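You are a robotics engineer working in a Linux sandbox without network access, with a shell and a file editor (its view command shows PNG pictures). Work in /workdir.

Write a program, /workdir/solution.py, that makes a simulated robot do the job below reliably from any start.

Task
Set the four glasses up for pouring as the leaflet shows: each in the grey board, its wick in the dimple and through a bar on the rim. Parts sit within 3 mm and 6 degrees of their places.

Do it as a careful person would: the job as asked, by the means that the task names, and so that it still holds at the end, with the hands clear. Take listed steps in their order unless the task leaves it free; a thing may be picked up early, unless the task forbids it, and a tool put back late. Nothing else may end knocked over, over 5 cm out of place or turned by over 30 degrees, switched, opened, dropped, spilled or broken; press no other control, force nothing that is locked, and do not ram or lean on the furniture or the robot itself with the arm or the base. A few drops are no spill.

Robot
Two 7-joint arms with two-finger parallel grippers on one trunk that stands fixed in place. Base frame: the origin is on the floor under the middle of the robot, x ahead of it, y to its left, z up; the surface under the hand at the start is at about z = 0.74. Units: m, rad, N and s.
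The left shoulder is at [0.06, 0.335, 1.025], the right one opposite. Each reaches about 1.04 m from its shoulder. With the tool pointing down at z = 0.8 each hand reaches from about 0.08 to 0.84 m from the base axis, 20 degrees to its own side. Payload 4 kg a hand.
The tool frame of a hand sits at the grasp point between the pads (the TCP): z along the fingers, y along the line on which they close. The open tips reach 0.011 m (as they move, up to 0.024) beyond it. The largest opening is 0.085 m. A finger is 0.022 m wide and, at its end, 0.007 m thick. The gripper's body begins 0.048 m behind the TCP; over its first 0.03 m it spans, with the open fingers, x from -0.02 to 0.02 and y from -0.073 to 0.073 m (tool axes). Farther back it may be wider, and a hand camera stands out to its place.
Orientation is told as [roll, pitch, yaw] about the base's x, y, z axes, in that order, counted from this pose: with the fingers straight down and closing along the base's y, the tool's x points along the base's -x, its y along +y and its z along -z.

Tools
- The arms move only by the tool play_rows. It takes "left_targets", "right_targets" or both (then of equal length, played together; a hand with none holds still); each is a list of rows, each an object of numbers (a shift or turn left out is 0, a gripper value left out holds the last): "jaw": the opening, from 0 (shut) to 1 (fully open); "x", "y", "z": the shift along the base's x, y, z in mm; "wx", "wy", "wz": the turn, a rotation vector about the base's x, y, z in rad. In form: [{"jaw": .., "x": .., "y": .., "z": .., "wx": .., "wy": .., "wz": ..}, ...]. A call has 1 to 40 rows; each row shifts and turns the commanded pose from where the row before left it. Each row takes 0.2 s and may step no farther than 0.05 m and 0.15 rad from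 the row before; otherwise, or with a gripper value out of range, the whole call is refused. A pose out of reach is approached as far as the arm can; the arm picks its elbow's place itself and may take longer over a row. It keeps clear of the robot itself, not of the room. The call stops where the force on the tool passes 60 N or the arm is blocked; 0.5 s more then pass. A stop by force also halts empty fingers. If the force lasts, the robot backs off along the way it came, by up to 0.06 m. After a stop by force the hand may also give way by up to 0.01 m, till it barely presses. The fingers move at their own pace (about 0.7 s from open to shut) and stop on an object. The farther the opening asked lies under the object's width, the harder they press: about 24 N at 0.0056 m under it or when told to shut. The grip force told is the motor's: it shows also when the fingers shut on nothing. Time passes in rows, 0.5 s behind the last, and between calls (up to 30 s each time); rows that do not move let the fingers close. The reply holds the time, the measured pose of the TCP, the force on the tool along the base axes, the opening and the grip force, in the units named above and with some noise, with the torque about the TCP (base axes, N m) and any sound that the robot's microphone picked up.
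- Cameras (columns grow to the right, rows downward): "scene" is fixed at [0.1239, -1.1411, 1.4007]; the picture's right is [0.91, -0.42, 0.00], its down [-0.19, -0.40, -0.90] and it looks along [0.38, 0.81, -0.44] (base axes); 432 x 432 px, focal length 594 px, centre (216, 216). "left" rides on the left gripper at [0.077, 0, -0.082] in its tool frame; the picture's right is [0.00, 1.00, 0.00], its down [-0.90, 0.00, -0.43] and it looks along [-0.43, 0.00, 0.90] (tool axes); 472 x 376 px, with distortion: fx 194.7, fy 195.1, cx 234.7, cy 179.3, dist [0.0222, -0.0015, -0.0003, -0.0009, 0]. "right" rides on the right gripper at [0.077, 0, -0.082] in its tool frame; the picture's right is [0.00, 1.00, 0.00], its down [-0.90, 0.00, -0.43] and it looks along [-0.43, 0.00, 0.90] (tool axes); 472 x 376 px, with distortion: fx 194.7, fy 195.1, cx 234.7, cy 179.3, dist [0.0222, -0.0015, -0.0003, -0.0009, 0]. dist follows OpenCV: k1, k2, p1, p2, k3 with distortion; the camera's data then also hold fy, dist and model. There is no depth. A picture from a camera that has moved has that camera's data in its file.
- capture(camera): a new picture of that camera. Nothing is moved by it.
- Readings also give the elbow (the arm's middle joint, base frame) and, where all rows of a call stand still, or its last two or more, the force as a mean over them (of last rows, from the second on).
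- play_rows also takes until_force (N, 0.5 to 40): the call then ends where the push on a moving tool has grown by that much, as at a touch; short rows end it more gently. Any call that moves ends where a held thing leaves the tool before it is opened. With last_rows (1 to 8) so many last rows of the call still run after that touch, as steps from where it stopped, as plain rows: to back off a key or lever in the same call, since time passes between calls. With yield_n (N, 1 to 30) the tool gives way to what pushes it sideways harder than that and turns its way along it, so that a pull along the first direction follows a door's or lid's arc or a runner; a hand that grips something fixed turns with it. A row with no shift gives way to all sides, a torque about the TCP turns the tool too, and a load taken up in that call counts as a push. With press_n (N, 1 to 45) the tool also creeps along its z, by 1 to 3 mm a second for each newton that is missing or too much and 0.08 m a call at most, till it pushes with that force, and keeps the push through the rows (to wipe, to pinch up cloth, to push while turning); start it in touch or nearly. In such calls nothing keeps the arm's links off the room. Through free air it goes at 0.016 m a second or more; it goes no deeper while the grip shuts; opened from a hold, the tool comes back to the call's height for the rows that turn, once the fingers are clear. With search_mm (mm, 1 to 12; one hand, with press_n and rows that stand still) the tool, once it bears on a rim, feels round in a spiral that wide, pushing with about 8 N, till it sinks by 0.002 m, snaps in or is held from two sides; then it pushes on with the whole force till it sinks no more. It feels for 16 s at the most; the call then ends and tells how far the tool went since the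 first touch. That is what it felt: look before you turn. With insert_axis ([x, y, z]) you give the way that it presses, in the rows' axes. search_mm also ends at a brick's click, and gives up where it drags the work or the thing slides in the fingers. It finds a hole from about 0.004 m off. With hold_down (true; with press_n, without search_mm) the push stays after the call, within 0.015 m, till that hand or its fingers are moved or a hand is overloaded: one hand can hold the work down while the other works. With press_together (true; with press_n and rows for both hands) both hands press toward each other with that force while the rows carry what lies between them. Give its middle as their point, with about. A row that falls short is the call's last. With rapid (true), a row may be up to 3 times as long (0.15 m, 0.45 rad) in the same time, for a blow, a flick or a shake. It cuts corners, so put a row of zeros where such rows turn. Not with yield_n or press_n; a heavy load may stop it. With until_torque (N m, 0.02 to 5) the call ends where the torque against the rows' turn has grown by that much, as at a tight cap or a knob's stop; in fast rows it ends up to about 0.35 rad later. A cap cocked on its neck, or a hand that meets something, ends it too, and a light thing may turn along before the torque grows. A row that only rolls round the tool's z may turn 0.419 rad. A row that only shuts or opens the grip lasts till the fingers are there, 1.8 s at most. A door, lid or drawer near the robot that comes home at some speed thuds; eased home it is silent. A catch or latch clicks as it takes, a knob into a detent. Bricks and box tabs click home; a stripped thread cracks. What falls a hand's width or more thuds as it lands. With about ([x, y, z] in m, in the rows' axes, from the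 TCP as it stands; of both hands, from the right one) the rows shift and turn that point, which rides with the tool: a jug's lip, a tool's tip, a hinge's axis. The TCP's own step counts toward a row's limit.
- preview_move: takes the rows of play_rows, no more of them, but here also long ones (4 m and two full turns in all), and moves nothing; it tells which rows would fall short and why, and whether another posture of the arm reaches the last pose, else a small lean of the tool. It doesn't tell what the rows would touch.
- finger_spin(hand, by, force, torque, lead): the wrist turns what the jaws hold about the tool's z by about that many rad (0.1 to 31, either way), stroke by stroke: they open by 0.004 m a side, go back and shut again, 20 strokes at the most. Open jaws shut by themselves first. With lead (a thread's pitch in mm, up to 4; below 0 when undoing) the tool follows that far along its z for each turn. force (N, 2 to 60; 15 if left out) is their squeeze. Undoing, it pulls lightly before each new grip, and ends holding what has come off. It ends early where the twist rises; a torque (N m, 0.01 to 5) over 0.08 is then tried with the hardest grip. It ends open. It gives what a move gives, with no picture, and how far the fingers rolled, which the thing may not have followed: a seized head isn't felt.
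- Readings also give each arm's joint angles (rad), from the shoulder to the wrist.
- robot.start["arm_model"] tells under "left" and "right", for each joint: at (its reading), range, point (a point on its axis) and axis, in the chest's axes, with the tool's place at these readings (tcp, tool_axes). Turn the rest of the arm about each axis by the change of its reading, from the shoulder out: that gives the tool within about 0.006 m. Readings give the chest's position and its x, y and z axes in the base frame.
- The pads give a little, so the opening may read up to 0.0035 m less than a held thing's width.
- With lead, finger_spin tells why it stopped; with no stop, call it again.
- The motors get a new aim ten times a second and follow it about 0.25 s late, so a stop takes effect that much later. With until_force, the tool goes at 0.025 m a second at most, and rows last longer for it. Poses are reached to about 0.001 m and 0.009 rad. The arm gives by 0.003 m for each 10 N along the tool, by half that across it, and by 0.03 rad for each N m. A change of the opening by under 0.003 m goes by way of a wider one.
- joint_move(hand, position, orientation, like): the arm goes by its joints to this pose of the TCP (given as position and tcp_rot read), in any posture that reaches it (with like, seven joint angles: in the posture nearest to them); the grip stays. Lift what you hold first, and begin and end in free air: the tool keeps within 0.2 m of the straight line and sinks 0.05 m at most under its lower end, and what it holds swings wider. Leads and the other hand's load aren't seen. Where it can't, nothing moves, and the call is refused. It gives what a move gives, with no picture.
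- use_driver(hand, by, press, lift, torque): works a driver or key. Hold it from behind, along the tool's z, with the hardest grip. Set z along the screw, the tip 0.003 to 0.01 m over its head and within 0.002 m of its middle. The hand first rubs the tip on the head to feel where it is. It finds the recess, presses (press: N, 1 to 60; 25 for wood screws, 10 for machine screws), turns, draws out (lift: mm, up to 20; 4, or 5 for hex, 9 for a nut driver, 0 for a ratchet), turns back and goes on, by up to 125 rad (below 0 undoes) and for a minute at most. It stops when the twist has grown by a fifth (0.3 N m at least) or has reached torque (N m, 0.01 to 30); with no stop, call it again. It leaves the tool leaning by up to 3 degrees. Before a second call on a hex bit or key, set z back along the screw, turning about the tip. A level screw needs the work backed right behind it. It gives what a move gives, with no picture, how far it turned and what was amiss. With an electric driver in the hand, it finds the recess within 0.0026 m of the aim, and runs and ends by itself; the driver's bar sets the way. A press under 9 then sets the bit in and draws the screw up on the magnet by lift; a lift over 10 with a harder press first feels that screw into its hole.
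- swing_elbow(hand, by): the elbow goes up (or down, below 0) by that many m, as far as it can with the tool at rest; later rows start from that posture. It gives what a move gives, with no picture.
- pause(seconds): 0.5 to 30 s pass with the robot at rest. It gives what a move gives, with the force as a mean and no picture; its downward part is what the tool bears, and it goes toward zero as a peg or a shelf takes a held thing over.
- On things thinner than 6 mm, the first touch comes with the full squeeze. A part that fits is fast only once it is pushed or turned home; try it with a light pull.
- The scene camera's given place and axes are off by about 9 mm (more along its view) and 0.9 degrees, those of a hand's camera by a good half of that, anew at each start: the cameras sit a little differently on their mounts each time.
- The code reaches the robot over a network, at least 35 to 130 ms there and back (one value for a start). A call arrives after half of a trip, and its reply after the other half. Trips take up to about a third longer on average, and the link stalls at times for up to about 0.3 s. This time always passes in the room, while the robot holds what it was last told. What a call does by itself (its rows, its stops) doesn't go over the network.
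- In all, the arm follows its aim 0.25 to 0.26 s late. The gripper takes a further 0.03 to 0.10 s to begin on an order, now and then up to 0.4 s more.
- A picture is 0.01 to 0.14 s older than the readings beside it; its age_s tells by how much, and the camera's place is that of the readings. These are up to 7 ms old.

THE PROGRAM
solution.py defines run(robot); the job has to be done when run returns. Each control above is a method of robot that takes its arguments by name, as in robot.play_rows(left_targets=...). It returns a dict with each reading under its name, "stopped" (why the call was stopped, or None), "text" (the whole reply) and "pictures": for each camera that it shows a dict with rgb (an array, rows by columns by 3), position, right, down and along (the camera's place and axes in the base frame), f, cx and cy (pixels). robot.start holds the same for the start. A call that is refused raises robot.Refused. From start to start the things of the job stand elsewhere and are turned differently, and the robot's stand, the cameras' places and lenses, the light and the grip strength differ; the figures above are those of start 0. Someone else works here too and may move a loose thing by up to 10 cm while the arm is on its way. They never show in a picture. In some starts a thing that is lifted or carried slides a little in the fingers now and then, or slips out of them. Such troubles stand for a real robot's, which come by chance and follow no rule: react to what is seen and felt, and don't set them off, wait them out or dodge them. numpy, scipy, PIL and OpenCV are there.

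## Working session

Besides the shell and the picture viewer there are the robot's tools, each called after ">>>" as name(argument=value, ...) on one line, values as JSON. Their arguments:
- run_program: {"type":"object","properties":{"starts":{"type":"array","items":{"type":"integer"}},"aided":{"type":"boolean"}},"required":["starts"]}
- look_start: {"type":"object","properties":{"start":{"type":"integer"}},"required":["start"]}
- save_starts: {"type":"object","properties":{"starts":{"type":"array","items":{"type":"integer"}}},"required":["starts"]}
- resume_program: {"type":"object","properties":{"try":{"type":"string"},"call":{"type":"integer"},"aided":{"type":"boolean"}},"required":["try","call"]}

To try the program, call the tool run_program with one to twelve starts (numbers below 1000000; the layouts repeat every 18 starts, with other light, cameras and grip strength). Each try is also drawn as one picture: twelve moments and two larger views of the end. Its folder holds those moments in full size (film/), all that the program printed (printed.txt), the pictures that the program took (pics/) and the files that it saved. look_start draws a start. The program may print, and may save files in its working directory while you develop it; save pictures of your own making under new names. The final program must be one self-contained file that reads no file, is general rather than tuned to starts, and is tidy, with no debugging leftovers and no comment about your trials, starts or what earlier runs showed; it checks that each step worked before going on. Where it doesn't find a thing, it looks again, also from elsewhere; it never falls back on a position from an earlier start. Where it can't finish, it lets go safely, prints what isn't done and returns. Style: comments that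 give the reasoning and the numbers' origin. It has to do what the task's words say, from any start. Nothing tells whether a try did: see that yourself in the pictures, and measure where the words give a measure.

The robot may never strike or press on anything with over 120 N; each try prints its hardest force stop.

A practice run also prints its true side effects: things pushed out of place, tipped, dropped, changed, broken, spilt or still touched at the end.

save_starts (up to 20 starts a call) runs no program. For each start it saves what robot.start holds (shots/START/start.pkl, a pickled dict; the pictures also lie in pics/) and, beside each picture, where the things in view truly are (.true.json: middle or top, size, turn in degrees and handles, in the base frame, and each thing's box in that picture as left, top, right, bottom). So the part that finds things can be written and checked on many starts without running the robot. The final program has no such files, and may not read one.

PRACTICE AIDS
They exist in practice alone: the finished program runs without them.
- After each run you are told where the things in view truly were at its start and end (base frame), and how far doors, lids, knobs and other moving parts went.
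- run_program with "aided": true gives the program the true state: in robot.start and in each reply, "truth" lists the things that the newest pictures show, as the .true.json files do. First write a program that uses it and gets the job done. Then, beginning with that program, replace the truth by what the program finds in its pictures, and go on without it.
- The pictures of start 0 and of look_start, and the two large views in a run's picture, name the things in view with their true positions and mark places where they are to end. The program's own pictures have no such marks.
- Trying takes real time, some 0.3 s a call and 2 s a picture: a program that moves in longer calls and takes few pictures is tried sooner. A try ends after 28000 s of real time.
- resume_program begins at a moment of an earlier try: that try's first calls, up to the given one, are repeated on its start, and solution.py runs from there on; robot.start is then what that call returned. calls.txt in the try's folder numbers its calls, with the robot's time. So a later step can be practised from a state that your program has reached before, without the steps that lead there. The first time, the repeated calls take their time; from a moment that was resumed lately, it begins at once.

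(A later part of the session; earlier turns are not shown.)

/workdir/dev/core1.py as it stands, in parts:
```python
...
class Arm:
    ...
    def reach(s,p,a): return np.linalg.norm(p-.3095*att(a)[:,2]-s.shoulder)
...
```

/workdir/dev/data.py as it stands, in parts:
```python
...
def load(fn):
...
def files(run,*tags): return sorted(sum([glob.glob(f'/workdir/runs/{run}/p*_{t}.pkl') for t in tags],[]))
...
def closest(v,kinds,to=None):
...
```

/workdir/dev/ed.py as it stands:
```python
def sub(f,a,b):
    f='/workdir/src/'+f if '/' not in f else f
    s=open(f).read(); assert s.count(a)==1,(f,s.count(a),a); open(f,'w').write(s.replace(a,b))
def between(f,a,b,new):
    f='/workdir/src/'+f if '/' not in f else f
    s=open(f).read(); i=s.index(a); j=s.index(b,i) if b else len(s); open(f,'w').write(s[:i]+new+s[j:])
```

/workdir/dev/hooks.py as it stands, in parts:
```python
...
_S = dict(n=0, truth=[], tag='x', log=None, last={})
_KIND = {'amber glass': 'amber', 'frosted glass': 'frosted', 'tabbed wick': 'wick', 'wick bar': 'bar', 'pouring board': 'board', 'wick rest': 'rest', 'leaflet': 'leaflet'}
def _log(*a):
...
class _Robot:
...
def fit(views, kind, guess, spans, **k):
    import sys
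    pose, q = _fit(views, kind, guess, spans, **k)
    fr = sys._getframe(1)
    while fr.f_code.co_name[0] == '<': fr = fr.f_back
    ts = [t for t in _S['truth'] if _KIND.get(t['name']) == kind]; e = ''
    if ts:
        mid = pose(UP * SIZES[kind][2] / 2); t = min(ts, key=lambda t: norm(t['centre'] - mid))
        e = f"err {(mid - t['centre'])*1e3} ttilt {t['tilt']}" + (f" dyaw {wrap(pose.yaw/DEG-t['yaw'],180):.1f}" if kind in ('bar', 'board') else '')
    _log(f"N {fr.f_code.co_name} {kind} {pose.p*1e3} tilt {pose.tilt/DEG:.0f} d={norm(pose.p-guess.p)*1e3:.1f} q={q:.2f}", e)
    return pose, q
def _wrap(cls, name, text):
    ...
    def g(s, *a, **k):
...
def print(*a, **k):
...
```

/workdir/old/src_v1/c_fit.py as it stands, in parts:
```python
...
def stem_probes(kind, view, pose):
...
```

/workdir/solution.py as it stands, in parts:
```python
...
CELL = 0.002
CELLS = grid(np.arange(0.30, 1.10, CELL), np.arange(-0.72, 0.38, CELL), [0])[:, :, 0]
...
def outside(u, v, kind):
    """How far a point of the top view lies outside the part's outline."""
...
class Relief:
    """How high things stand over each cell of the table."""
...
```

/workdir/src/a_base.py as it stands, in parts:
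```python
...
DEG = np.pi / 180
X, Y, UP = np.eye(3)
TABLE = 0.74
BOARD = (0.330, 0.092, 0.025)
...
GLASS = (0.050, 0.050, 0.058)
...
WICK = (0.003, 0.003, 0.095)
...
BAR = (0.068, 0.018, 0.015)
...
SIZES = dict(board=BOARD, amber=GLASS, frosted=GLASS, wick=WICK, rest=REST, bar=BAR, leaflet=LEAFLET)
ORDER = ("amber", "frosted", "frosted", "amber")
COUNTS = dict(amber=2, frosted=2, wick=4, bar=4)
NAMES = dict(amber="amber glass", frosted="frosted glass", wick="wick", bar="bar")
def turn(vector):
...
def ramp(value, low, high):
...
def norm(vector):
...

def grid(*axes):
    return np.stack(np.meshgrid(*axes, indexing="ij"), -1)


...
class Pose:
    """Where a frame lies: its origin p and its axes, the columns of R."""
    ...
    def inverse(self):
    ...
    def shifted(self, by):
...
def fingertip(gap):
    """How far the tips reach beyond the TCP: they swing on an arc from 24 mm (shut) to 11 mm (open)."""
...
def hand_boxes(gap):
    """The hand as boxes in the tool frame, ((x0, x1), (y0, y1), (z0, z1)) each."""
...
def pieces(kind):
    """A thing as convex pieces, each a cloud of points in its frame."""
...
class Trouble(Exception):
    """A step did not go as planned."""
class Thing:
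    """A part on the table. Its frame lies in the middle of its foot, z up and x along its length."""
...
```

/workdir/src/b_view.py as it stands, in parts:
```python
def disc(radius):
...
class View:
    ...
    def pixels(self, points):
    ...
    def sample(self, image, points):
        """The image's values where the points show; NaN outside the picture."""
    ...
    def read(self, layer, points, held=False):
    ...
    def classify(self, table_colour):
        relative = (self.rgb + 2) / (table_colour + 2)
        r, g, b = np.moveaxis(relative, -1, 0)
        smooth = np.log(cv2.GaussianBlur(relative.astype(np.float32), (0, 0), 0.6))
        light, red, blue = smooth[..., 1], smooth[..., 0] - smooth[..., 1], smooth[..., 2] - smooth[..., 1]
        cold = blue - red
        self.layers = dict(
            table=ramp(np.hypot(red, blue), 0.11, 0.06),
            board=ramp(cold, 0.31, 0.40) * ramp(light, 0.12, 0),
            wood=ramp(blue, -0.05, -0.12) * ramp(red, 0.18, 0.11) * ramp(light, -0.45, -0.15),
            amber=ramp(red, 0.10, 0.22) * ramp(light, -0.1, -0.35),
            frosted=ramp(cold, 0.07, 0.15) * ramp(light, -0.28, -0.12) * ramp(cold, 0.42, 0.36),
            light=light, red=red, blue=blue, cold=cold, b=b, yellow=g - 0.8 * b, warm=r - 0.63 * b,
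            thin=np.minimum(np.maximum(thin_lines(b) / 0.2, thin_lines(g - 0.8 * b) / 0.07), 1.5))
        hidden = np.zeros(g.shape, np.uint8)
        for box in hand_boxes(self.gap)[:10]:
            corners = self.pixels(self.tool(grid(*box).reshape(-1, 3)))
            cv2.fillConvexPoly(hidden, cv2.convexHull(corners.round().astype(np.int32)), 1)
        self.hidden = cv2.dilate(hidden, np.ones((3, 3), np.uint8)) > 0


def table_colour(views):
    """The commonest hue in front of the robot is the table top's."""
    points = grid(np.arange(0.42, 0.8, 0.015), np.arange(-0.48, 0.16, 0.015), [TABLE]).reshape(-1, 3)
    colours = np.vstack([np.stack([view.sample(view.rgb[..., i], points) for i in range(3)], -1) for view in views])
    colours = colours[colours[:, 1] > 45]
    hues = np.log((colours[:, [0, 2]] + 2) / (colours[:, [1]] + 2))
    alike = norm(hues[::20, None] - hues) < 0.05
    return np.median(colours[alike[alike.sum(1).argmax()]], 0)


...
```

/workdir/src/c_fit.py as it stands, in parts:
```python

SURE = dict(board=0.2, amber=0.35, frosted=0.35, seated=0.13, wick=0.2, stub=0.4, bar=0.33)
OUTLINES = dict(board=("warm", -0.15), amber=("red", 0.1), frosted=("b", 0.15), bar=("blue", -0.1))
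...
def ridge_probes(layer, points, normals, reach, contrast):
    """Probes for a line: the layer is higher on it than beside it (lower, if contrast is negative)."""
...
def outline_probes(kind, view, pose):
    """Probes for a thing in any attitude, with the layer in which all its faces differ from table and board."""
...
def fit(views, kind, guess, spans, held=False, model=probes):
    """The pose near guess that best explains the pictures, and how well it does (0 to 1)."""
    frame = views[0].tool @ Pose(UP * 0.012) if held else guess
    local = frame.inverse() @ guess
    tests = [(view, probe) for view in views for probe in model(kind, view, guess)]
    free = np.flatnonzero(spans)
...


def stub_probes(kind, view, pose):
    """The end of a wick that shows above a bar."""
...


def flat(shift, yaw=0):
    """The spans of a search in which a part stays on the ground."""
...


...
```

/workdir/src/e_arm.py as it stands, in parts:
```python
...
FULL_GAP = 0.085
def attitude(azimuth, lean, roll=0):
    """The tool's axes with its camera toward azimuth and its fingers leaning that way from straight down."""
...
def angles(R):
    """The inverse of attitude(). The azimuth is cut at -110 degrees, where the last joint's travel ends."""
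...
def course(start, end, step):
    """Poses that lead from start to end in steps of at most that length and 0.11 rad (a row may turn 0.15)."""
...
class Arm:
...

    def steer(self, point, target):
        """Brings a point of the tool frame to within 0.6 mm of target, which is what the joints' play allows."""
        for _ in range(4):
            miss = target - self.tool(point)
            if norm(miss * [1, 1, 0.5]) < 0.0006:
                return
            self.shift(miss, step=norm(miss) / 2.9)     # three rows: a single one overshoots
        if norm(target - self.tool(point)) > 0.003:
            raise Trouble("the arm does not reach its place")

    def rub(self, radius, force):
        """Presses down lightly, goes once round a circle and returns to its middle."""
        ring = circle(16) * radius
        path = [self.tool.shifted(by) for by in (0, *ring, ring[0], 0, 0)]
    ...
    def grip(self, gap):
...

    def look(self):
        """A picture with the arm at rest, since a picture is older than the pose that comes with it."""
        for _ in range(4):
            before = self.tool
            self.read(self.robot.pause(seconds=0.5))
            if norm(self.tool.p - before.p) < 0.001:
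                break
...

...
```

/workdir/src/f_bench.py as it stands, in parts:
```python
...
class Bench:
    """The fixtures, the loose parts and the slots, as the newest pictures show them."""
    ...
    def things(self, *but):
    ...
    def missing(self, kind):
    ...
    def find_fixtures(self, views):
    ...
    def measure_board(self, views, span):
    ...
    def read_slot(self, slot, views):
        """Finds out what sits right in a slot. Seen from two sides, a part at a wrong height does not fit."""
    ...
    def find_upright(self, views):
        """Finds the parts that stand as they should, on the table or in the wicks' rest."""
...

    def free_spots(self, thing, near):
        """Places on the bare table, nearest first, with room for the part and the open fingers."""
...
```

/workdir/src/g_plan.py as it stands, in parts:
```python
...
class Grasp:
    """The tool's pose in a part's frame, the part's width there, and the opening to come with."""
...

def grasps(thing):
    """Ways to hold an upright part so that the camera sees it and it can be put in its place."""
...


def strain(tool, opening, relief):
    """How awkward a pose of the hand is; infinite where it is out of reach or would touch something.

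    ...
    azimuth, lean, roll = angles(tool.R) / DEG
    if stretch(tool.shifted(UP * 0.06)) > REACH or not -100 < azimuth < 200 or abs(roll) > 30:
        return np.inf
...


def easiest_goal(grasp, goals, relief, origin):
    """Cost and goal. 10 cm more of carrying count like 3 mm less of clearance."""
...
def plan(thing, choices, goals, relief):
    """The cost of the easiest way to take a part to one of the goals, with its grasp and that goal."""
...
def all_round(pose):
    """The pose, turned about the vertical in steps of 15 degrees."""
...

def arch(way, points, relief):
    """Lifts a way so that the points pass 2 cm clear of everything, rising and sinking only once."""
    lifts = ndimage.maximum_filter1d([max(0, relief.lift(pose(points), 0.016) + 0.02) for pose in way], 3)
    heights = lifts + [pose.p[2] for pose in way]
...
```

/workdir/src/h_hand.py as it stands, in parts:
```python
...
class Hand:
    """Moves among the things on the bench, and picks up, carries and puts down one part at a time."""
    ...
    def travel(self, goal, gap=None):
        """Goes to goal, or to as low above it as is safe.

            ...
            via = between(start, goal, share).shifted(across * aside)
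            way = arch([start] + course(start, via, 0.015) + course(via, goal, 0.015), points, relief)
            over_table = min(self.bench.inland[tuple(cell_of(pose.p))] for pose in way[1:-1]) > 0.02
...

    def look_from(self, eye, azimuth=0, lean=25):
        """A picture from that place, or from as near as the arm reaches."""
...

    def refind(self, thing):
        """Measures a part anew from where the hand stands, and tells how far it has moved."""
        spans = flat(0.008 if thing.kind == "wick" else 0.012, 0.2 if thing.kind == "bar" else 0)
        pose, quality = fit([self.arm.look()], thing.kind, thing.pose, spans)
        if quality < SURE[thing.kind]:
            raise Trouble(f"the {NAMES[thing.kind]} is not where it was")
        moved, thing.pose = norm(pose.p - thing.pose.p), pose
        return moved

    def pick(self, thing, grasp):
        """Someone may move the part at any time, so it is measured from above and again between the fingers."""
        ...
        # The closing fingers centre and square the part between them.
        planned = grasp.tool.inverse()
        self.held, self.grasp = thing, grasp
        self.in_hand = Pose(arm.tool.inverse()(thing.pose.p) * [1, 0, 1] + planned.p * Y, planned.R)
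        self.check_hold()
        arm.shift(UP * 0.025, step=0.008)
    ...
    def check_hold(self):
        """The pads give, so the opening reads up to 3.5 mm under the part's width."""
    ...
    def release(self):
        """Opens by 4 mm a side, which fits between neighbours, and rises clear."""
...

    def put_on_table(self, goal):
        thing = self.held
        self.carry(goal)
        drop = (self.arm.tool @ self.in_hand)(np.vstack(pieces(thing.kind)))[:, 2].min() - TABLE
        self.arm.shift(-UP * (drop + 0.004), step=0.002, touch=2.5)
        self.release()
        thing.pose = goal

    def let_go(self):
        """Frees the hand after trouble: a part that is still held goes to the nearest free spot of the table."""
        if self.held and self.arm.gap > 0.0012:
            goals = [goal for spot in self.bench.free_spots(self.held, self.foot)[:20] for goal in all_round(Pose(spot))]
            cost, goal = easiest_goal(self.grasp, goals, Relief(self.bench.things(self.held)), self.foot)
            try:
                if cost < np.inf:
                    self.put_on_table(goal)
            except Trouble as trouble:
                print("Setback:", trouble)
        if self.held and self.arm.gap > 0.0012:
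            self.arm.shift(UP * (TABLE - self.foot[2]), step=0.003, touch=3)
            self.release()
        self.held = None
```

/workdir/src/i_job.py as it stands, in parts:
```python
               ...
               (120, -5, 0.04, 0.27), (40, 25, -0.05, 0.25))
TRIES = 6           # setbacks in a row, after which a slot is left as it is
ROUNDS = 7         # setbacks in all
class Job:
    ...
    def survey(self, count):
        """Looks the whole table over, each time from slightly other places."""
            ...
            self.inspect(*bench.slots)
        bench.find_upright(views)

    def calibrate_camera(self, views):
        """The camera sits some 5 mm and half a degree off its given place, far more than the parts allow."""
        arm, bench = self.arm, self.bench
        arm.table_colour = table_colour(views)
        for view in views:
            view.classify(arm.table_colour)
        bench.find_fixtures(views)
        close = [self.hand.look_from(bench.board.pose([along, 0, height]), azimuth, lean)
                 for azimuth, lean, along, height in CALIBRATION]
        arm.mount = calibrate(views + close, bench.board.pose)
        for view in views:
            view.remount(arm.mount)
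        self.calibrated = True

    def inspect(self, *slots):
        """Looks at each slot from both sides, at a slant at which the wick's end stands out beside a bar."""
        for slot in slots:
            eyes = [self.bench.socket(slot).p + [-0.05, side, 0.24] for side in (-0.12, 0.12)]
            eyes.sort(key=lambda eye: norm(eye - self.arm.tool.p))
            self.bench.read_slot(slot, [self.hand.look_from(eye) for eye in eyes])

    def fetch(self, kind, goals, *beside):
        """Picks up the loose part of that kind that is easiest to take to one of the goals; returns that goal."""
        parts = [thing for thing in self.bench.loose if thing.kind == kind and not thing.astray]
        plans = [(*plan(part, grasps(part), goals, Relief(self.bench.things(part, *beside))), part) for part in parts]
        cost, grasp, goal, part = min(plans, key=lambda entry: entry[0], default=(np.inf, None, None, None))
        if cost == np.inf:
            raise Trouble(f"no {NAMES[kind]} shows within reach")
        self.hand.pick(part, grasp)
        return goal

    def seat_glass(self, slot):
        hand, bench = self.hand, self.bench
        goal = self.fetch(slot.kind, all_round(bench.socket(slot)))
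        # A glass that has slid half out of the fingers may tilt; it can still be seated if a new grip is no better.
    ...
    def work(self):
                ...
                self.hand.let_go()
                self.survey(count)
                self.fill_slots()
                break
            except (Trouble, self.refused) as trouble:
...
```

```bash
cd /workdir && python3 - <<'EOF'
exec(open('/workdir/dev/ed.py').read())
# ---- base
sub('a_base.py','''def grid(*axes):''','''def unit(vector):
    return vector / norm(vector)[..., None]


def grid(*axes):''')
# ---- view
between('b_view.py','''        hidden = np.zeros(g.shape''','''def table_colour''','''        self.layers["stem"] = cv2.dilate(ramp(self.layers["thin"], 0.3, 0.7), disc(1))
        self.hidden = self.covered([self.tool(grid(*box).reshape(-1, 3)) for box in hand_boxes(self.gap)[:10]], 1)

    def covered(self, clouds, margin):
        """The pixels that convex clouds of points cover, with a margin of so many pixels."""
        mask = np.zeros(self.rgb.shape[:2], np.uint8)
        for cloud in clouds:
            cv2.fillConvexPoly(mask, cv2.convexHull(self.pixels(cloud).round().astype(np.int32)), 1)
        return cv2.dilate(mask, np.ones((2 * margin + 1,) * 2, np.uint8)) > 0


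''')
# ---- fit
sub('c_fit.py','if held else guess\n','if held else Pose(guess.p)\n')
between('c_fit.py','def stub_probes','def flat(','''def stem_probes(view, pose, heights):
    eye = pose.inverse()(view.camera.p)
    pixel = norm(eye - UP * heights.mean()) / view.focal[0]
    return ridge_probes("thin", heights[:, None] * UP, unit(np.cross(UP, eye)), 0.0015 + 2 * pixel, 0.4)


def stub_probes(kind, view, pose):
    """The end of a wick that shows above a bar."""
    return [stem_probes(view, pose, np.linspace(0.072, WICK[2] - 0.001, 16))]


def stray_probes(kind, view, pose):
    """Probes for a part in any attitude."""
    if kind != "wick":
        return outline_probes(kind, view, pose)
    return [stem_probes(view, pose, np.linspace(0.004, WICK[2] - 0.001, 40))]


''')
sub('c_fit.py','stub=0.4, bar=0.33)','stub=0.4, bar=0.33, stray=0.3)')
# ---- arm
between('e_arm.py','    def steer','    def rub','''    def steer(self, point, target):
        """Brings a point of the tool frame to within 0.6 mm of target, which is what the joints' play allows."""
        for _ in range(8):
            miss = target - self.tool(point)
            if norm(miss * [1, 1, 0.5]) < 0.0006:
                return
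            # A small miss is half play, and to correct all of it would swing the arm to and fro.
            miss *= 1 if norm(miss) > 0.002 else 0.5
            self.shift(miss, step=norm(miss) / 2.9)     # three rows: a single one overshoots
        if norm(target - self.tool(point)) > 0.003:
            raise Trouble("the arm does not reach its place")

''')
sub('e_arm.py','''    def look(self):
        """A picture with the arm at rest, since a picture is older than the pose that comes with it."""
        for _ in range(4):
            before = self.tool
            self.read(self.robot.pause(seconds=0.5))
''','''    def rest(self):
        self.read(self.robot.pause(seconds=0.5))

    def look(self):
        """A picture with the arm at rest, since a picture is older than the pose that comes with it."""
        for _ in range(4):
            before = self.tool
            self.rest()
''')
EOF
cat > src/d_stray.py <<'EOF'


# ----------------------------------------------------------------------- parts that have fallen

TRACES = dict(amber="amber", frosted="frosted", wick="stem", bar="wood")      # the layer that shows each kind
# The attitudes in which a part comes to rest on level ground. A wick lies on its tab's edge and its end.
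LIES = dict(amber=[turn(Y * tip * DEG) for tip in (0, 90, 180)],
            wick=[turn(Y * tip * DEG) for tip in (0, 93.6)],
            bar=[turn(X * tip * DEG) for tip in (0, 90, 180, 270)])
LIES["frosted"] = LIES["amber"]


def hunches(views, kind, known, table, low, high, pitch):
    """Poses between the corners low and high, best first, in which the part fills a place that looks like it.

    Each view votes for or against each voxel, unless a known thing or the floor shows there.
    """
    voxels = grid(*[np.arange(start, end, pitch, dtype=np.float32) for start, end in zip(low, high)])
    clouds = [thing.pose(piece) for thing in known for piece in pieces(thing.kind)]
    votes = 0
    for view in views:
        telling = view.covered([table], 0) & ~view.covered(clouds, 2) & ~view.hidden
        votes = votes + np.nan_to_num(view.sample((2 * view.layers[TRACES[kind]] - 1) * telling, voxels))
    spots, size = voxels[votes > 1.2], np.array(SIZES[kind])
    if len(spots) < 5:
        return []
    # Any two such voxels may lie on the part's long axis.
    random = np.random.default_rng(0)
    first, second = spots[random.integers(len(spots), size=(2, 500000))]
    pairs = np.flatnonzero(abs(norm(second - first) / size.max() - 0.6) < 0.4)[:30000]
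    along = unit(second[pairs] - first[pairs])
    across = unit(np.cross(along, random.normal(size=along.shape)))
    turns = np.roll(np.stack([along, across, np.cross(along, across)], -1), size.argmax(), -1)
    middles = (first[pairs] + second[pairs]) / 2 + along * random.normal(0, 0.15 * size.max(), (len(pairs), 1))
    core = grid(*[np.linspace(-0.45, 0.45, 9) * side if side == size.max() else [-0.3 * side, 0.3 * side]
                  for side in size]).reshape(-1, 3)
    places = (middles[:, None] + core @ turns.transpose(0, 2, 1) - low) / pitch
    scores = ndimage.map_coordinates(votes, np.moveaxis(places, -1, 0), order=1, mode="grid-constant", cval=-1).mean(1)
    return [Pose(middles[i], turns[i]) @ Pose(-UP * size[2] / 2) for i in np.argsort(-scores)[:24] if scores[i] > 0.4]


def settle(kind, pose):
    """The pose made exact where it is nearly one of rest, since the fingertips must pass 1 mm over the table."""
    middle, R = pose(UP * SIZES[kind][2] / 2), pose.R
    if kind != "bar":       # round about its axis, so its y may be laid level
        R = turn(UP * np.arctan2(R[1, 2], R[0, 2])) @ turn(Y * pose.tilt)
    for lie in LIES[kind]:
        level = Pose(R=R @ lie.T)
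        if level.tilt < (5 if kind == "wick" else 10) * DEG:
            R = turn(UP * level.yaw) @ lie
            break
    pose = Pose(middle, R) @ Pose(-UP * SIZES[kind][2] / 2)
    clearance = pose(np.vstack(pieces(kind)))[:, 2].min() - TABLE
    return pose.shifted(-UP * clearance * (clearance < 0.005))


def fit_stray(views, kind, guesses):
    """The best of many fits in all six freedoms, and its quality. The probes follow the pose from pass to pass."""
    fits = [(guess, 0) for guess in guesses]
    for keep, shift in ((len(fits), 0.008), (6, 0.005), (3, 0.003)):
        spans = [shift] * 3 + [shift / (0.08 if kind == "wick" else 0.02)] * 3
        fits = sorted((fit(views, kind, pose, spans, model=stray_probes) for pose, _ in fits[:keep]),
                      key=lambda entry: -entry[1])
    return fits[0] if fits else (None, 0)
EOF
python3 - <<'EOF'
exec(open('/workdir/dev/ed.py').read())
# ---- bench
sub('f_bench.py','''    def free_spots''','''    def hunches(self, views, kind, dismissed, near=None):
        """Where a part that is not accounted for may be: anywhere over the table, or near that point."""
        table = CELLS[abs(self.inland - 0.004) < CELL] + UP * TABLE
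        low, high, pitch = (table.min(0), table.max(0), 0.004) if near is None else (near - 0.08, near + 0.08, 0.002)
        # A wick that stands on the board is the highest that a part can reach.
        low[2], high[2] = TABLE, TABLE + BOARD[2] + WICK[2]
        return hunches(views, kind, self.things() + dismissed, table, low, high, pitch)

    def add_stray(self, kind, pose):
        """A part that has landed upright and away from the board can be used as it is."""
        thing = Thing(kind, settle(kind, pose))
        x, y, _ = self.board.pose.inverse()(thing.middle)
        thing.astray = thing.pose.tilt > DEG or outside(x, y, "board") < 0.02
        self.loose.append(thing)

    def free_spots''')
# ---- plan
between('g_plan.py','def grasps(thing)','def strain','''def grasps(kind):
    """Ways to hold an upright part so that the camera sees it and it can be put in its place."""
    if kind in ORDER:
        # Deep enough to bear a slide, with the tips clear of the board. A strong lean adds reach.
        return [Grasp([0, 0, 0.039], [0, 0, 0.008], azimuth, lean, GLASS[0], 0.075)
                for azimuth in range(0, 360, 15) for lean in (15, 25, 35, 45, 55, 65)]
    if kind == "wick":
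        # The tips stay above the glass's rim. With more lean, the fingers would hide the tab.
        return [Grasp([0, 0, 0.081], [0.004, 0, 0.012], azimuth, 15, WICK[0], 0.03) for azimuth in range(0, 360, 15)]
    found = []
    for azimuth, lean in itertools.product((0, 90, 180, 270), (15, 25, 35)):
        # By its sides, the tips must stay above the rim; by its ends they pass outside the glass.
        width, behind, height = (BAR[0], 0.006, 0.004) if azimuth % 180 else (BAR[1], 0.009, 0.0075)
        corner = turn(UP * azimuth * DEG) @ [-behind, 0, height]
        found.append(Grasp(corner, [-0.011, 0, fingertip(width)], azimuth, lean, width, width + 0.016))
    return found


def stray_grasps(kind):
    """Ways to hold a part that lies anyhow. A quarter turn about the closing line rights it or brings that nearer."""
    if kind in ORDER:
        return [Grasp([0, 0, height], [0, 0, 0.008], azimuth, lean, GLASS[0], 0.07)
                for height in (0.035, 0.047) for azimuth in range(0, 360, 30) for lean in range(-180, 180, 15)]
    if kind == "wick":
        # Near the tab, a lying wick's stem is 5 mm over the table; the tips' corner passes 3.3 mm beyond its axis.
        leans = np.arange(-135, 136, 15)
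        corners = (0.0033 - 0.011 * abs(np.cos(leans * DEG))) / np.maximum(abs(np.sin(leans * DEG)), 0.5)
        return [Grasp([0, 0, height], [0, 0, fingertip(0) - beyond], azimuth, lean, WICK[0], 0.022)
                for height in (0.035, 0.05, 0.065) for azimuth in (0, 180)
                for lean, beyond in zip(leans, corners) if abs(lean) >= 45] + [
                Grasp([0, 0, 0.085], [0, 0, 0.016], azimuth, lean, WICK[0], 0.022)
                for azimuth in range(0, 360, 30) for lean in range(-45, 46, 15)]
    # With the bar's middle 2.5 mm beyond the tips, these clear the table at a lean of 45 degrees either way.
    ends = [Grasp([0, 0, BAR[2] / 2], [0, 0, fingertip(BAR[0]) + 0.0025], azimuth, lean, BAR[0], FULL_GAP)
            for azimuth in (90, 270) for lean in range(-180, 180, 15)]
    sides = [Grasp([along, 0, 0.0105], [0, 0, fingertip(BAR[1]) - 0.001], azimuth, lean, BAR[1], 0.03)
             for along in (0, -0.025, 0.025) for azimuth in (0, 180) for lean in range(-180, 180, 15)]
    return ends + sides


def righting_goals(thing, spots):
    """Sets of goals for a stray part, best first: upright; else lying so that the next grasp can right it.

    That is on its side with its top toward the robot. Failing that, it is moved as it lies, and then falls flat.
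    """
    spins = (90, 270) if thing.kind == "bar" else (0, 180)
    upright = [pose.R for pose in all_round(Pose())]
    tipped = [[turn(UP * yaw * DEG) @ turn(-Y * tip * DEG) @ turn(UP * spin * DEG) for yaw in (-30, 0, 30) for spin in spins]
              for tip in (90, 180)]
    for turns in (upright, tipped[0], tipped[1] * (thing.kind == "bar"), [R @ thing.pose.R for R in upright]):
        rests = [Pose(R=R) @ Pose(-UP * thing.size[2] / 2) for R in turns]
        rests = [pose.shifted(-UP * pose(np.vstack(pieces(thing.kind)))[:, 2].min()) for pose in rests]
        yield [pose.shifted(spot) for spot in spots for pose in rests]


''')
sub('g_plan.py','or abs(roll) > 30:','or abs(roll) > 30 or abs(lean) > 66:')
# ---- hand
between('h_hand.py','    def refind','    def pick','''    def refind(self, thing):
        """Measures a part anew from where the hand stands, and tells how far it has moved."""
        spans = flat(0.008 if thing.kind == "wick" else 0.012, 0.2 if thing.kind == "bar" or thing.astray else 0)
        pose, quality = fit([self.arm.look()], thing.kind, thing.pose, spans, model=stray_probes if thing.astray else probes)
        if quality < SURE["stray" if thing.astray else thing.kind]:
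            raise Trouble(f"the {NAMES[thing.kind]} is not where it was")
        before, thing.pose = thing.middle, pose
        return norm(thing.middle - before)

''')
sub('h_hand.py','''        planned = grasp.tool.inverse()
        self.held, self.grasp = thing, grasp
        self.in_hand = Pose(arm.tool.inverse()(thing.pose.p) * [1, 0, 1] + planned.p * Y, planned.R)
''','''        planned = grasp.tool.inverse()
        self.held, self.grasp = thing, grasp
        self.in_hand = Pose(arm.tool.inverse()(thing.pose.p) * [1, 0, 1] + planned.p * Y, planned.R)
''')
between('h_hand.py','    def put_on_table',None,'''    def put_on_table(self, goal):
        """Lowers the load till it touches, wherever it may have slid to in the fingers."""
        thing = self.held
        self.travel(goal @ self.in_hand.inverse())
        self.arm.shift(UP * (TABLE - self.arm.tool.p[2]), step=0.002, touch=2.5)
        self.release()
        thing.pose = goal

    def let_go(self):
        """Frees the hand after trouble: a part that is still held goes to the nearest free spot of the table."""
        if self.held:
            self.arm.rest()     # fingers that have lost their load need this long to shut
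        if self.held and self.arm.gap > 0.0012:
            lie = Pose(R=(self.arm.tool @ self.in_hand).R)
            height = -lie(np.vstack(pieces(self.held.kind)))[:, 2].min()
            goals = [goal for spot in self.bench.free_spots(self.held, self.foot)[:20]
                     for goal in all_round(lie.shifted(spot + UP * height))]
            cost, goal = easiest_goal(self.grasp, goals, Relief(self.bench.things(self.held)), self.foot)
            try:
                if cost < np.inf:
                    self.put_on_table(goal)
            except Trouble as trouble:
                print("Setback:", trouble)
        if self.held and self.arm.gap > 0.0012:
            self.arm.shift(UP * (TABLE - self.arm.tool.p[2]), step=0.003, touch=3)
            self.release()
        self.held = None
''')
sub('g_plan.py','''def arch(way, points, relief):
    """Lifts a way so that the points pass 2 cm clear of everything, rising and sinking only once."""''','''def arch(way, points, relief, clearance):
    """Lifts a way so that the points pass that far clear of everything, rising and sinking only once."""''')
sub('g_plan.py','0.016) + 0.02)','0.016) + clearance)')
sub('h_hand.py','''            way = arch([start] + course(start, via, 0.015) + course(via, goal, 0.015), points, relief)''','''            # A load may slide by almost 3 cm before it leaves the fingers.
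            way = arch([start] + course(start, via, 0.015) + course(via, goal, 0.015), points, relief,
                       0.03 if self.held else 0.02)''')
# ---- job
sub('i_job.py','grasps(part)','grasps(kind)')
sub('i_job.py','''        bench.find_upright(views)
''','''        bench.find_upright(views)
        for kind in ("amber", "frosted", "bar", "wick"):        # the large first, as they would mislead about the small
            self.find_strays(kind, views)

    def find_strays(self, kind, views):
        """Takes a close look, from four sides, at each place where a missing part may be."""
        bench, dismissed = self.bench, []
        while bench.missing(kind) and len(dismissed) < 3:
            guesses = bench.hunches(views, kind, dismissed)
            if not guesses:
                return
            suspect = Thing(kind, guesses[0])
            close = [self.hand.look_from(np.r_[suspect.middle[:2] + offset, 0.995]) for offset in AROUND]
            pose, quality = fit_stray(close, kind, bench.hunches(close, kind, [], suspect.middle))
            if quality > SURE["stray"]:
                bench.add_stray(kind, pose)
            else:
                dismissed.append(suspect)

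    def right_strays(self):
        """Stands fallen parts up on the table, the upper ones first. One that cannot be gripped yet is left for later."""
        bench = self.bench
        for thing in sorted(bench.loose, key=lambda thing: -thing.middle[2]):
            for _ in range(4 * thing.astray):       # at worst: turned round, laid on its side, stood up
                spots, relief = bench.free_spots(thing, WORK_PLACE)[:40:5], Relief(bench.things(thing))
                plans = (plan(thing, stray_grasps(thing.kind), goals, relief) for goals in righting_goals(thing, spots))
                _, grasp, goal = next((entry for entry in plans if entry[0] < np.inf), (np.inf, None, None))
                if not grasp:
                    break
                self.hand.pick(thing, grasp)
                self.hand.put_on_table(goal)
                thing.pose = settle(thing.kind, goal)
                thing.astray = thing.pose.tilt > DEG
                if not thing.astray:
                    break
''')
sub('i_job.py','''TRIES = 6 ''','''AROUND = ((-0.11, 0), (-0.02, 0.12), (0.09, 0), (-0.02, -0.12))      # camera places round a suspect
WORK_PLACE = np.array([0.55, -0.3, TABLE])      # where the hand can lean far to all sides
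TRIES = 6 ''')
sub('i_job.py','''                self.survey(count)
''','''                self.survey(count)
                self.right_strays()
''')
EOF
cat >> dev/hooks.py <<'EOF'
_fs = fit_stray
def fit_stray(views, kind, guesses):
    _S['quiet'] = True
    try: pose, q = _fs(views, kind, guesses)
    finally: _S['quiet'] = False
    if pose is not None:
        t = Thing(kind, settle(kind, pose)); ts = [u for u in _S['truth'] if _KIND.get(u['name']) == kind]; e = ''
        if ts:
            u = min(ts, key=lambda u: norm(u['centre'] - t.middle)); e = f"err {(t.middle - u['centre'])*1e3} ttilt {u['tilt']}"
        _log(f"N stray {kind} {t.middle*1e3} tilt {pose.tilt/DEG:.0f}->{t.pose.tilt/DEG:.0f} z {np.round(pose.R[:,2]*10)} q={q:.2f}", e)
    else: _log('N stray', kind, 'no guesses')
    return pose, q
_wrap(Bench, 'hunches', lambda s, r, *a: f"{a[1]} {len(r)} {Thing(a[1], r[0]).middle*1e3 if r else ''}")
_put = Hand.put_on_table
def _put2(s, goal):
    _log('N put', s.held.kind, goal.p * 1e3, f'tilt {goal.tilt/DEG:.0f}', angles((goal @ s.in_hand.inverse()).R) / DEG); return _put(s, goal)
Hand.put_on_table = _put2
# deliberate drops, to practise the recovery
DROPS = {}
_carry = Hand.carry
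def _carry2(s, pose):
    k = 'glass' if s.held.kind in ORDER else s.held.kind
    n = _S.setdefault('carries', {}); n[k] = n.get(k, 0) + 1
    if n[k] in DROPS.get(k, ()) and s.arm.robot.start['time'] == 0:
        rng = np.random.default_rng(int(s.arm.robot.start['pictures']['right']['rgb'].sum()) + n[k])
        share = min(1, rng.uniform(0.1, 1.25)); goal = between(s.arm.tool, pose @ s.in_hand.inverse(), share)
        if share == 1 and k != 'glass': goal = goal.shifted([0.014 + rng.normal(0, .006), rng.choice([-.04, .04]) + rng.normal(0, .008), 0])
        a = angles(goal.R)
        if k == 'glass': a[1] -= 62 * DEG; goal = Pose(goal.p, attitude(*a))
        if k == 'bar': a[2] += rng.choice([0, 1]) * 25 * DEG; goal = Pose(goal.p, attitude(*a))
        if k == 'wick': a[1] += rng.uniform(-20, 20) * DEG; goal = Pose(goal.p, attitude(*a))
        s.travel(goal); _log('N DROP', s.held.kind, share, s.foot * 1e3)
        r = s.arm.robot; r.play_rows(right_targets=[dict(jaw=min(1, s.arm.gap / FULL_GAP + .25))]); s.arm.rest(); s.arm.shift(UP * .06); s.arm.grip(0)
        _log('N DROPPED at call', r.calls); s.check_hold()
    return _carry(s, pose)
Hand.carry = _carry2
EOF
sed -i "s/^    pose, q = _fit(views, kind, guess, spans, \*\*k)$/&\n    if _S.get('quiet'): return pose, q/" dev/hooks.py
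cat > build.sh <<'EOF'
#!/bin/bash
# build.sh [dev [python line]]
cd /workdir; cat src/*.py > solution.py
[ "$1" = dev ] && cat dev/hooks.py >> solution.py && echo "$2" >> solution.py
python3 -m py_compile solution.py && wc -l solution.py
EOF
cat > dev/tstray.py <<'EOF'
exec(open('dev/data.py').read())
for f in ('e_arm','f_bench','g_plan'): exec(compile(open(f'src/{f}.py').read(),f,'exec'),G)
import time
def bench_for(run,k):
    fs=files(run,'survey'); vs=[load(f) for f in fs[6*k:6*k+6]]
    b=Bench(); b.find_fixtures(vs); b.measure_board(vs,.01)
    n=int(fs[6*k+5].split('/p')[-1][:3]); ins=[load(f) for f in files(run,'inspect') if n<int(f.split('/p')[-1][:3])<=n+8]
    for s,i in zip(b.slots,range(0,len(ins),2)): b.read_slot(s,ins[i:i+2])
    b.find_upright(vs); return b,vs,ins
if __name__=='__main__':
  for run,k in (('015_start12',1),('014_start10',2),('014_start12',27)):
    b,vs,ins=bench_for(run,k); print(run,{k:b.missing(k) for k in COUNTS})
    for kind in COUNTS:
        t0=time.time(); h=b.hunches(vs,kind,[]); s=''
        if h:
            m=Thing(kind,h[0]).middle; vs[0].truth=sum([v.truth for v in vs],[]); t=closest(vs[0],(kind,),m); s=f"{m*1e3} tilt {h[0].tilt/DEG:.0f} err {(m-t['centre'])*1e3} ttilt {t['tilt']}"
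        print('  ',kind,len(h),s,f'{time.time()-t0:.1f}s')
EOF
export OMP_NUM_THREADS=1; ./build.sh dev; python3 dev/tstray.py
```

```text
1419 solution.py
015_start12 {'amber': 0, 'frosted': 0, 'wick': 1, 'bar': 0}
   amber 0  1.5s
   frosted 24 [ 410.31 -187.69  804.31] tilt 125 err [-269.69  -26.69   23.31] ttilt 0 1.2s
   wick 24 [ 586.   -224.    804.58] tilt 180 err [ 1.   -0.    4.58] ttilt 0 1.2s
   bar 0  1.4s
014_start10 {'amber': 1, 'frosted': 0, 'wick': 0, 'bar': 0}
   amber 24 [596.85 -90.97 763.24] tilt 99 err [ 0.85  2.03 -1.76] ttilt 90 1.2s
   frosted 24 [ 477.06 -273.73  764.  ] tilt 90 err [-253.94  -62.73  -17.  ] ttilt 0 1.2s
   wick 24 [602.84 -73.72 796.52] tilt 161 err [-128.16   56.28   -6.48] ttilt 0 1.1s
   bar 0  0.9s
014_start12 {'amber': 0, 'frosted': 0, 'wick': 1, 'bar': 1}
   amber 0  1.1s
   frosted 24 [ 411.97 -182.    781.79] tilt 8 err [-267.03  -22.      0.79] ttilt 0 1.1s
   wick 24 [ 700.08 -142.    802.39] tilt 169 err [8.08 8.   0.39] ttilt 28 1.3s
   bar 24 [ 699.85 -148.05  814.05] tilt 153 err [ 2.85 -2.05  2.05] ttilt 22 1.1s
```

```bash
cd /workdir; ls; wc -l src/*.py; cat build.sh; cat src/a_base.py src/b_view.py
```

```text
__pycache__
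build.sh
dev
dump.py
old
pics
runs
shots
solution.py
src
start0
v
  154 src/a_base.py
   83 src/b_view.py
  171 src/c_fit.py
   87 src/d_map.py
   64 src/d_stray.py
  135 src/e_arm.py
  131 src/f_bench.py
  113 src/g_plan.py
  160 src/h_hand.py
  209 src/i_job.py
 1307 total
#!/bin/bash
# build.sh [dev [python line]]
cd /workdir; cat src/*.py > solution.py
[ "$1" = dev ] && cat dev/hooks.py >> solution.py && echo "$2" >> solution.py
python3 -m py_compile solution.py && wc -l solution.py
"""Sets four candle glasses up for pouring: glasses into the board, wicks into the dimples, bars on."""
import functools
import itertools

import cv2
import numpy as np
from scipy import ndimage, optimize
from scipy.spatial.transform import Rotation

DEG = np.pi / 180
X, Y, UP = np.eye(3)
TABLE = 0.74

BOARD = (0.330, 0.092, 0.025)
SOCKETS = (0.12, 0.04, -0.04, -0.12)
SOCKET_FLOOR = 0.012
GLASS = (0.050, 0.050, 0.058)
RIM_RADIUS = 0.0232
DIMPLE_FLOOR, DIMPLE_DEPTH = 0.004, 0.002
WICK = (0.003, 0.003, 0.095)
TAB_RADIUS = 0.0075
REST = (0.170, 0.040, 0.013)
POCKETS = (0.063, 0.021, -0.021, -0.063)
POCKET_FLOOR = 0.008
BAR = (0.068, 0.018, 0.015)
BAR_FEET, BAR_SPAN = 0.006, 0.054
LEAFLET = (0.42, 0.20, 0.265)
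SIZES = dict(board=BOARD, amber=GLASS, frosted=GLASS, wick=WICK, rest=REST, bar=BAR, leaflet=LEAFLET)
ORDER = ("amber", "frosted", "frosted", "amber")
COUNTS = dict(amber=2, frosted=2, wick=4, bar=4)
NAMES = dict(amber="amber glass", frosted="frosted glass", wick="wick", bar="bar")


def turn(vector):
    return Rotation.from_rotvec(vector).as_matrix()


def wrap(angle, period=2 * np.pi):
    return (angle + period / 2) % period - period / 2


def ramp(value, low, high):
    return np.clip((value - low) / (high - low), 0, 1)


def norm(vector):
    return np.linalg.norm(vector, axis=-1)


def unit(vector):
    return vector / norm(vector)[..., None]


def grid(*axes):
    return np.stack(np.meshgrid(*axes, indexing="ij"), -1)


def circle(count):
    angles = np.arange(count) * 2 * np.pi / count
    return np.c_[np.cos(angles), np.sin(angles), np.zeros(count)]


class Pose:
    """Where a frame lies: its origin p and its axes, the columns of R."""

    def __init__(self, p=(0, 0, 0), R=np.eye(3)):
        self.p, self.R = np.array(p, float), R

    def __matmul__(self, other):
        return Pose(self.p + self.R @ other.p, self.R @ other.R)

    def __call__(self, points):
        return np.asarray(points) @ self.R.T + self.p

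    def inverse(self):
        return Pose(-self.R.T @ self.p, self.R.T)

    def shifted(self, by):
        return Pose(self.p + by, self.R)

    @property
    def yaw(self):
        return np.arctan2(self.R[1, 0], self.R[0, 0])

    @property
    def tilt(self):
        return np.arccos(np.clip(self.R[2, 2], -1, 1))


def fingertip(gap):
    """How far the tips reach beyond the TCP: they swing on an arc from 24 mm (shut) to 11 mm (open)."""
    return np.interp(gap, [0, 0.02, 0.04, 0.06, 0.07, 0.085], [0.024, 0.0236, 0.0218, 0.0183, 0.0158, 0.011])


def hand_boxes(gap):
    """The hand as boxes in the tool frame, ((x0, x1), (y0, y1), (z0, z1)) each."""
    tip, half = fingertip(gap), gap / 2
    finger = [((-0.011, 0.011), (half, half + 0.007), (tip - 0.008, tip)),
              ((-0.011, 0.011), (half, half + 0.014), (tip - 0.034, tip - 0.008)),
              ((-0.016, 0.016), (half, half + 0.033), (tip - 0.056, tip - 0.036)),
              ((-0.020, 0.020), (half, half / 2 + 0.052), (-0.095, tip - 0.058)),
              ((-0.020, 0.020), (0, 0.045), (-0.095, -0.048))]
    mirrored = [(x, (-y[1], -y[0]), z) for x, y, z in finger]
    camera = ((0.064, 0.097), (-0.014, 0.014), (-0.115, -0.084))
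    body = [((-0.057, 0.038), (-0.03, 0.03), (-0.16, -0.083)),
            ((-0.040, 0.077), (-0.047, 0.047), (-0.17, -0.143)),
            ((-0.050, 0.050), (-0.05, 0.05), (-0.30, -0.22))]
    return finger + mirrored + [camera] + body


def box_points(box, spacing=0.008):
    axes = [np.linspace(low, high, int(np.ceil((high - low) / spacing)) + 1) for low, high in box]
    points = grid(*axes).reshape(-1, 3)
    return points[np.isclose(points[:, :, None], box).any(2).sum(1) >= 2]


@functools.lru_cache(None)
def hand_points(gap):
    return np.vstack([box_points(box, 0.007 if box[2][1] > -0.03 else 0.012) for box in hand_boxes(gap)])


@functools.lru_cache(None)
def pieces(kind):
    """A thing as convex pieces, each a cloud of points in its frame."""
    length, width, height = SIZES[kind]
    if kind in ORDER:
        return [np.vstack([circle(32) * width / 2 + UP * z for z in np.linspace(0, height, 4)])]
    if kind == "wick":
        stem = [circle(4) * 0.002 + UP * z for z in np.linspace(0, height, 9)]
        return [circle(8) * TAB_RADIUS] + [np.vstack(pair) for pair in zip(stem, stem[1:])]
    if kind == "leaflet":
        # It leans back by 25 degrees; the hand may pass over its foot.
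        return [grid([-length / 2, length / 2], [(z - 0.01) * np.tan(25 * DEG) - width / 2, width / 2], [z]).reshape(-1, 3)
                for z in np.arange(0.01, height + 0.01, 0.01)]
    spans = [((-length / 2, length / 2), (0, height))]
    if kind == "bar":
        spans = [((-length / 2, length / 2), (BAR_FEET, height)), ((-length / 2, -BAR_SPAN / 2), (0, BAR_FEET)),
                 ((BAR_SPAN / 2, length / 2), (0, BAR_FEET))]
    return [box_points((x, (-width / 2, width / 2), z)) for x, z in spans]


class Trouble(Exception):
    """A step did not go as planned."""


class Thing:
    """A part on the table. Its frame lies in the middle of its foot, z up and x along its length."""

    def __init__(self, kind, pose, astray=False):
        self.kind, self.pose, self.size, self.astray = kind, pose, np.array(SIZES[kind]), astray

    @property
    def middle(self):
        return self.pose(UP * self.size[2] / 2)


def disc(radius):
    return cv2.getStructuringElement(cv2.MORPH_ELLIPSE, (2 * radius + 1,) * 2)


def thin_lines(image):
    """By how much each pixel stands out as part of something bright and under 7 px wide."""
    return cv2.morphologyEx(cv2.GaussianBlur(image.astype(np.float32), (0, 0), 0.6), cv2.MORPH_TOPHAT, disc(3))


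class View:
    """A hand camera's picture, with the maps between its pixels and the room."""

    def __init__(self, picture, tool, gap, mount):
        self.rgb = picture["rgb"].astype(np.float32)
        self.focal = np.array([picture["f"], picture["fy"]])
        self.centre = np.array([picture["cx"], picture["cy"]])
        self.distortion = picture["dist"]
        axes = np.array([picture["right"], picture["down"], picture["along"]]).T
        self.nominal = Pose(picture["position"], Rotation.from_matrix(axes).as_matrix())
        self.tool, self.gap, self.layers = tool, gap, {}
        self.remount(mount)

    def remount(self, mount):
        self.camera = self.nominal @ mount

    def pixels(self, points):
        local = (points - self.camera.p) @ self.camera.R
        depth = np.maximum(local[..., 2], 1e-3)
        x, y = np.clip(local[..., 0] / depth, -2, 2), np.clip(local[..., 1] / depth, -2, 2)
        k1, k2, p1, p2, k3 = self.distortion
        r2 = x * x + y * y
        gain = 1 + r2 * (k1 + r2 * (k2 + r2 * k3))
        bent = [x * gain + 2 * p1 * x * y + p2 * (r2 + 2 * x * x), y * gain + p1 * (r2 + 2 * y * y) + 2 * p2 * x * y]
        return np.stack(bent, -1) * self.focal + self.centre

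    def sample(self, image, points):
        """The image's values where the points show; NaN outside the picture."""
        spot = self.pixels(points)
        return ndimage.map_coordinates(image, [spot[..., 1], spot[..., 0]], order=1, cval=np.nan)

    def read(self, layer, points, held=False):
        image = self.layers[layer]
        return self.sample(image if held else np.where(self.hidden, np.nan, image), points)

    def classify(self, table_colour):
        relative = (self.rgb + 2) / (table_colour + 2)
        r, g, b = np.moveaxis(relative, -1, 0)
        smooth = np.log(cv2.GaussianBlur(relative.astype(np.float32), (0, 0), 0.6))
        light, red, blue = smooth[..., 1], smooth[..., 0] - smooth[..., 1], smooth[..., 2] - smooth[..., 1]
        cold = blue - red
        self.layers = dict(
            table=ramp(np.hypot(red, blue), 0.11, 0.06),
            board=ramp(cold, 0.31, 0.40) * ramp(light, 0.12, 0),
            wood=ramp(blue, -0.05, -0.12) * ramp(red, 0.18, 0.11) * ramp(light, -0.45, -0.15),
            amber=ramp(red, 0.10, 0.22) * ramp(light, -0.1, -0.35),
            frosted=ramp(cold, 0.07, 0.15) * ramp(light, -0.28, -0.12) * ramp(cold, 0.42, 0.36),
            light=light, red=red, blue=blue, cold=cold, b=b, yellow=g - 0.8 * b, warm=r - 0.63 * b,
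            thin=np.minimum(np.maximum(thin_lines(b) / 0.2, thin_lines(g - 0.8 * b) / 0.07), 1.5))
        self.layers["stem"] = cv2.dilate(ramp(self.layers["thin"], 0.3, 0.7), disc(1))
        self.hidden = self.covered([self.tool(grid(*box).reshape(-1, 3)) for box in hand_boxes(self.gap)[:10]], 1)

    def covered(self, clouds, margin):
        """The pixels that convex clouds of points cover, with a margin of so many pixels."""
        mask = np.zeros(self.rgb.shape[:2], np.uint8)
        for cloud in clouds:
            cv2.fillConvexPoly(mask, cv2.convexHull(self.pixels(cloud).round().astype(np.int32)), 1)
        return cv2.dilate(mask, np.ones((2 * margin + 1,) * 2, np.uint8)) > 0


def table_colour(views):
    """The commonest hue in front of the robot is the table top's."""
    points = grid(np.arange(0.42, 0.8, 0.015), np.arange(-0.48, 0.16, 0.015), [TABLE]).reshape(-1, 3)
    colours = np.vstack([np.stack([view.sample(view.rgb[..., i], points) for i in range(3)], -1) for view in views])
    colours = colours[colours[:, 1] > 45]
    hues = np.log((colours[:, [0, 2]] + 2) / (colours[:, [1]] + 2))
    alike = norm(hues[::20, None] - hues) < 0.05
    return np.median(colours[alike[alike.sum(1).argmax()]], 0)


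def nearest(views, point):
    return sorted(views, key=lambda view: norm(view.camera.p - point))[:3]
```

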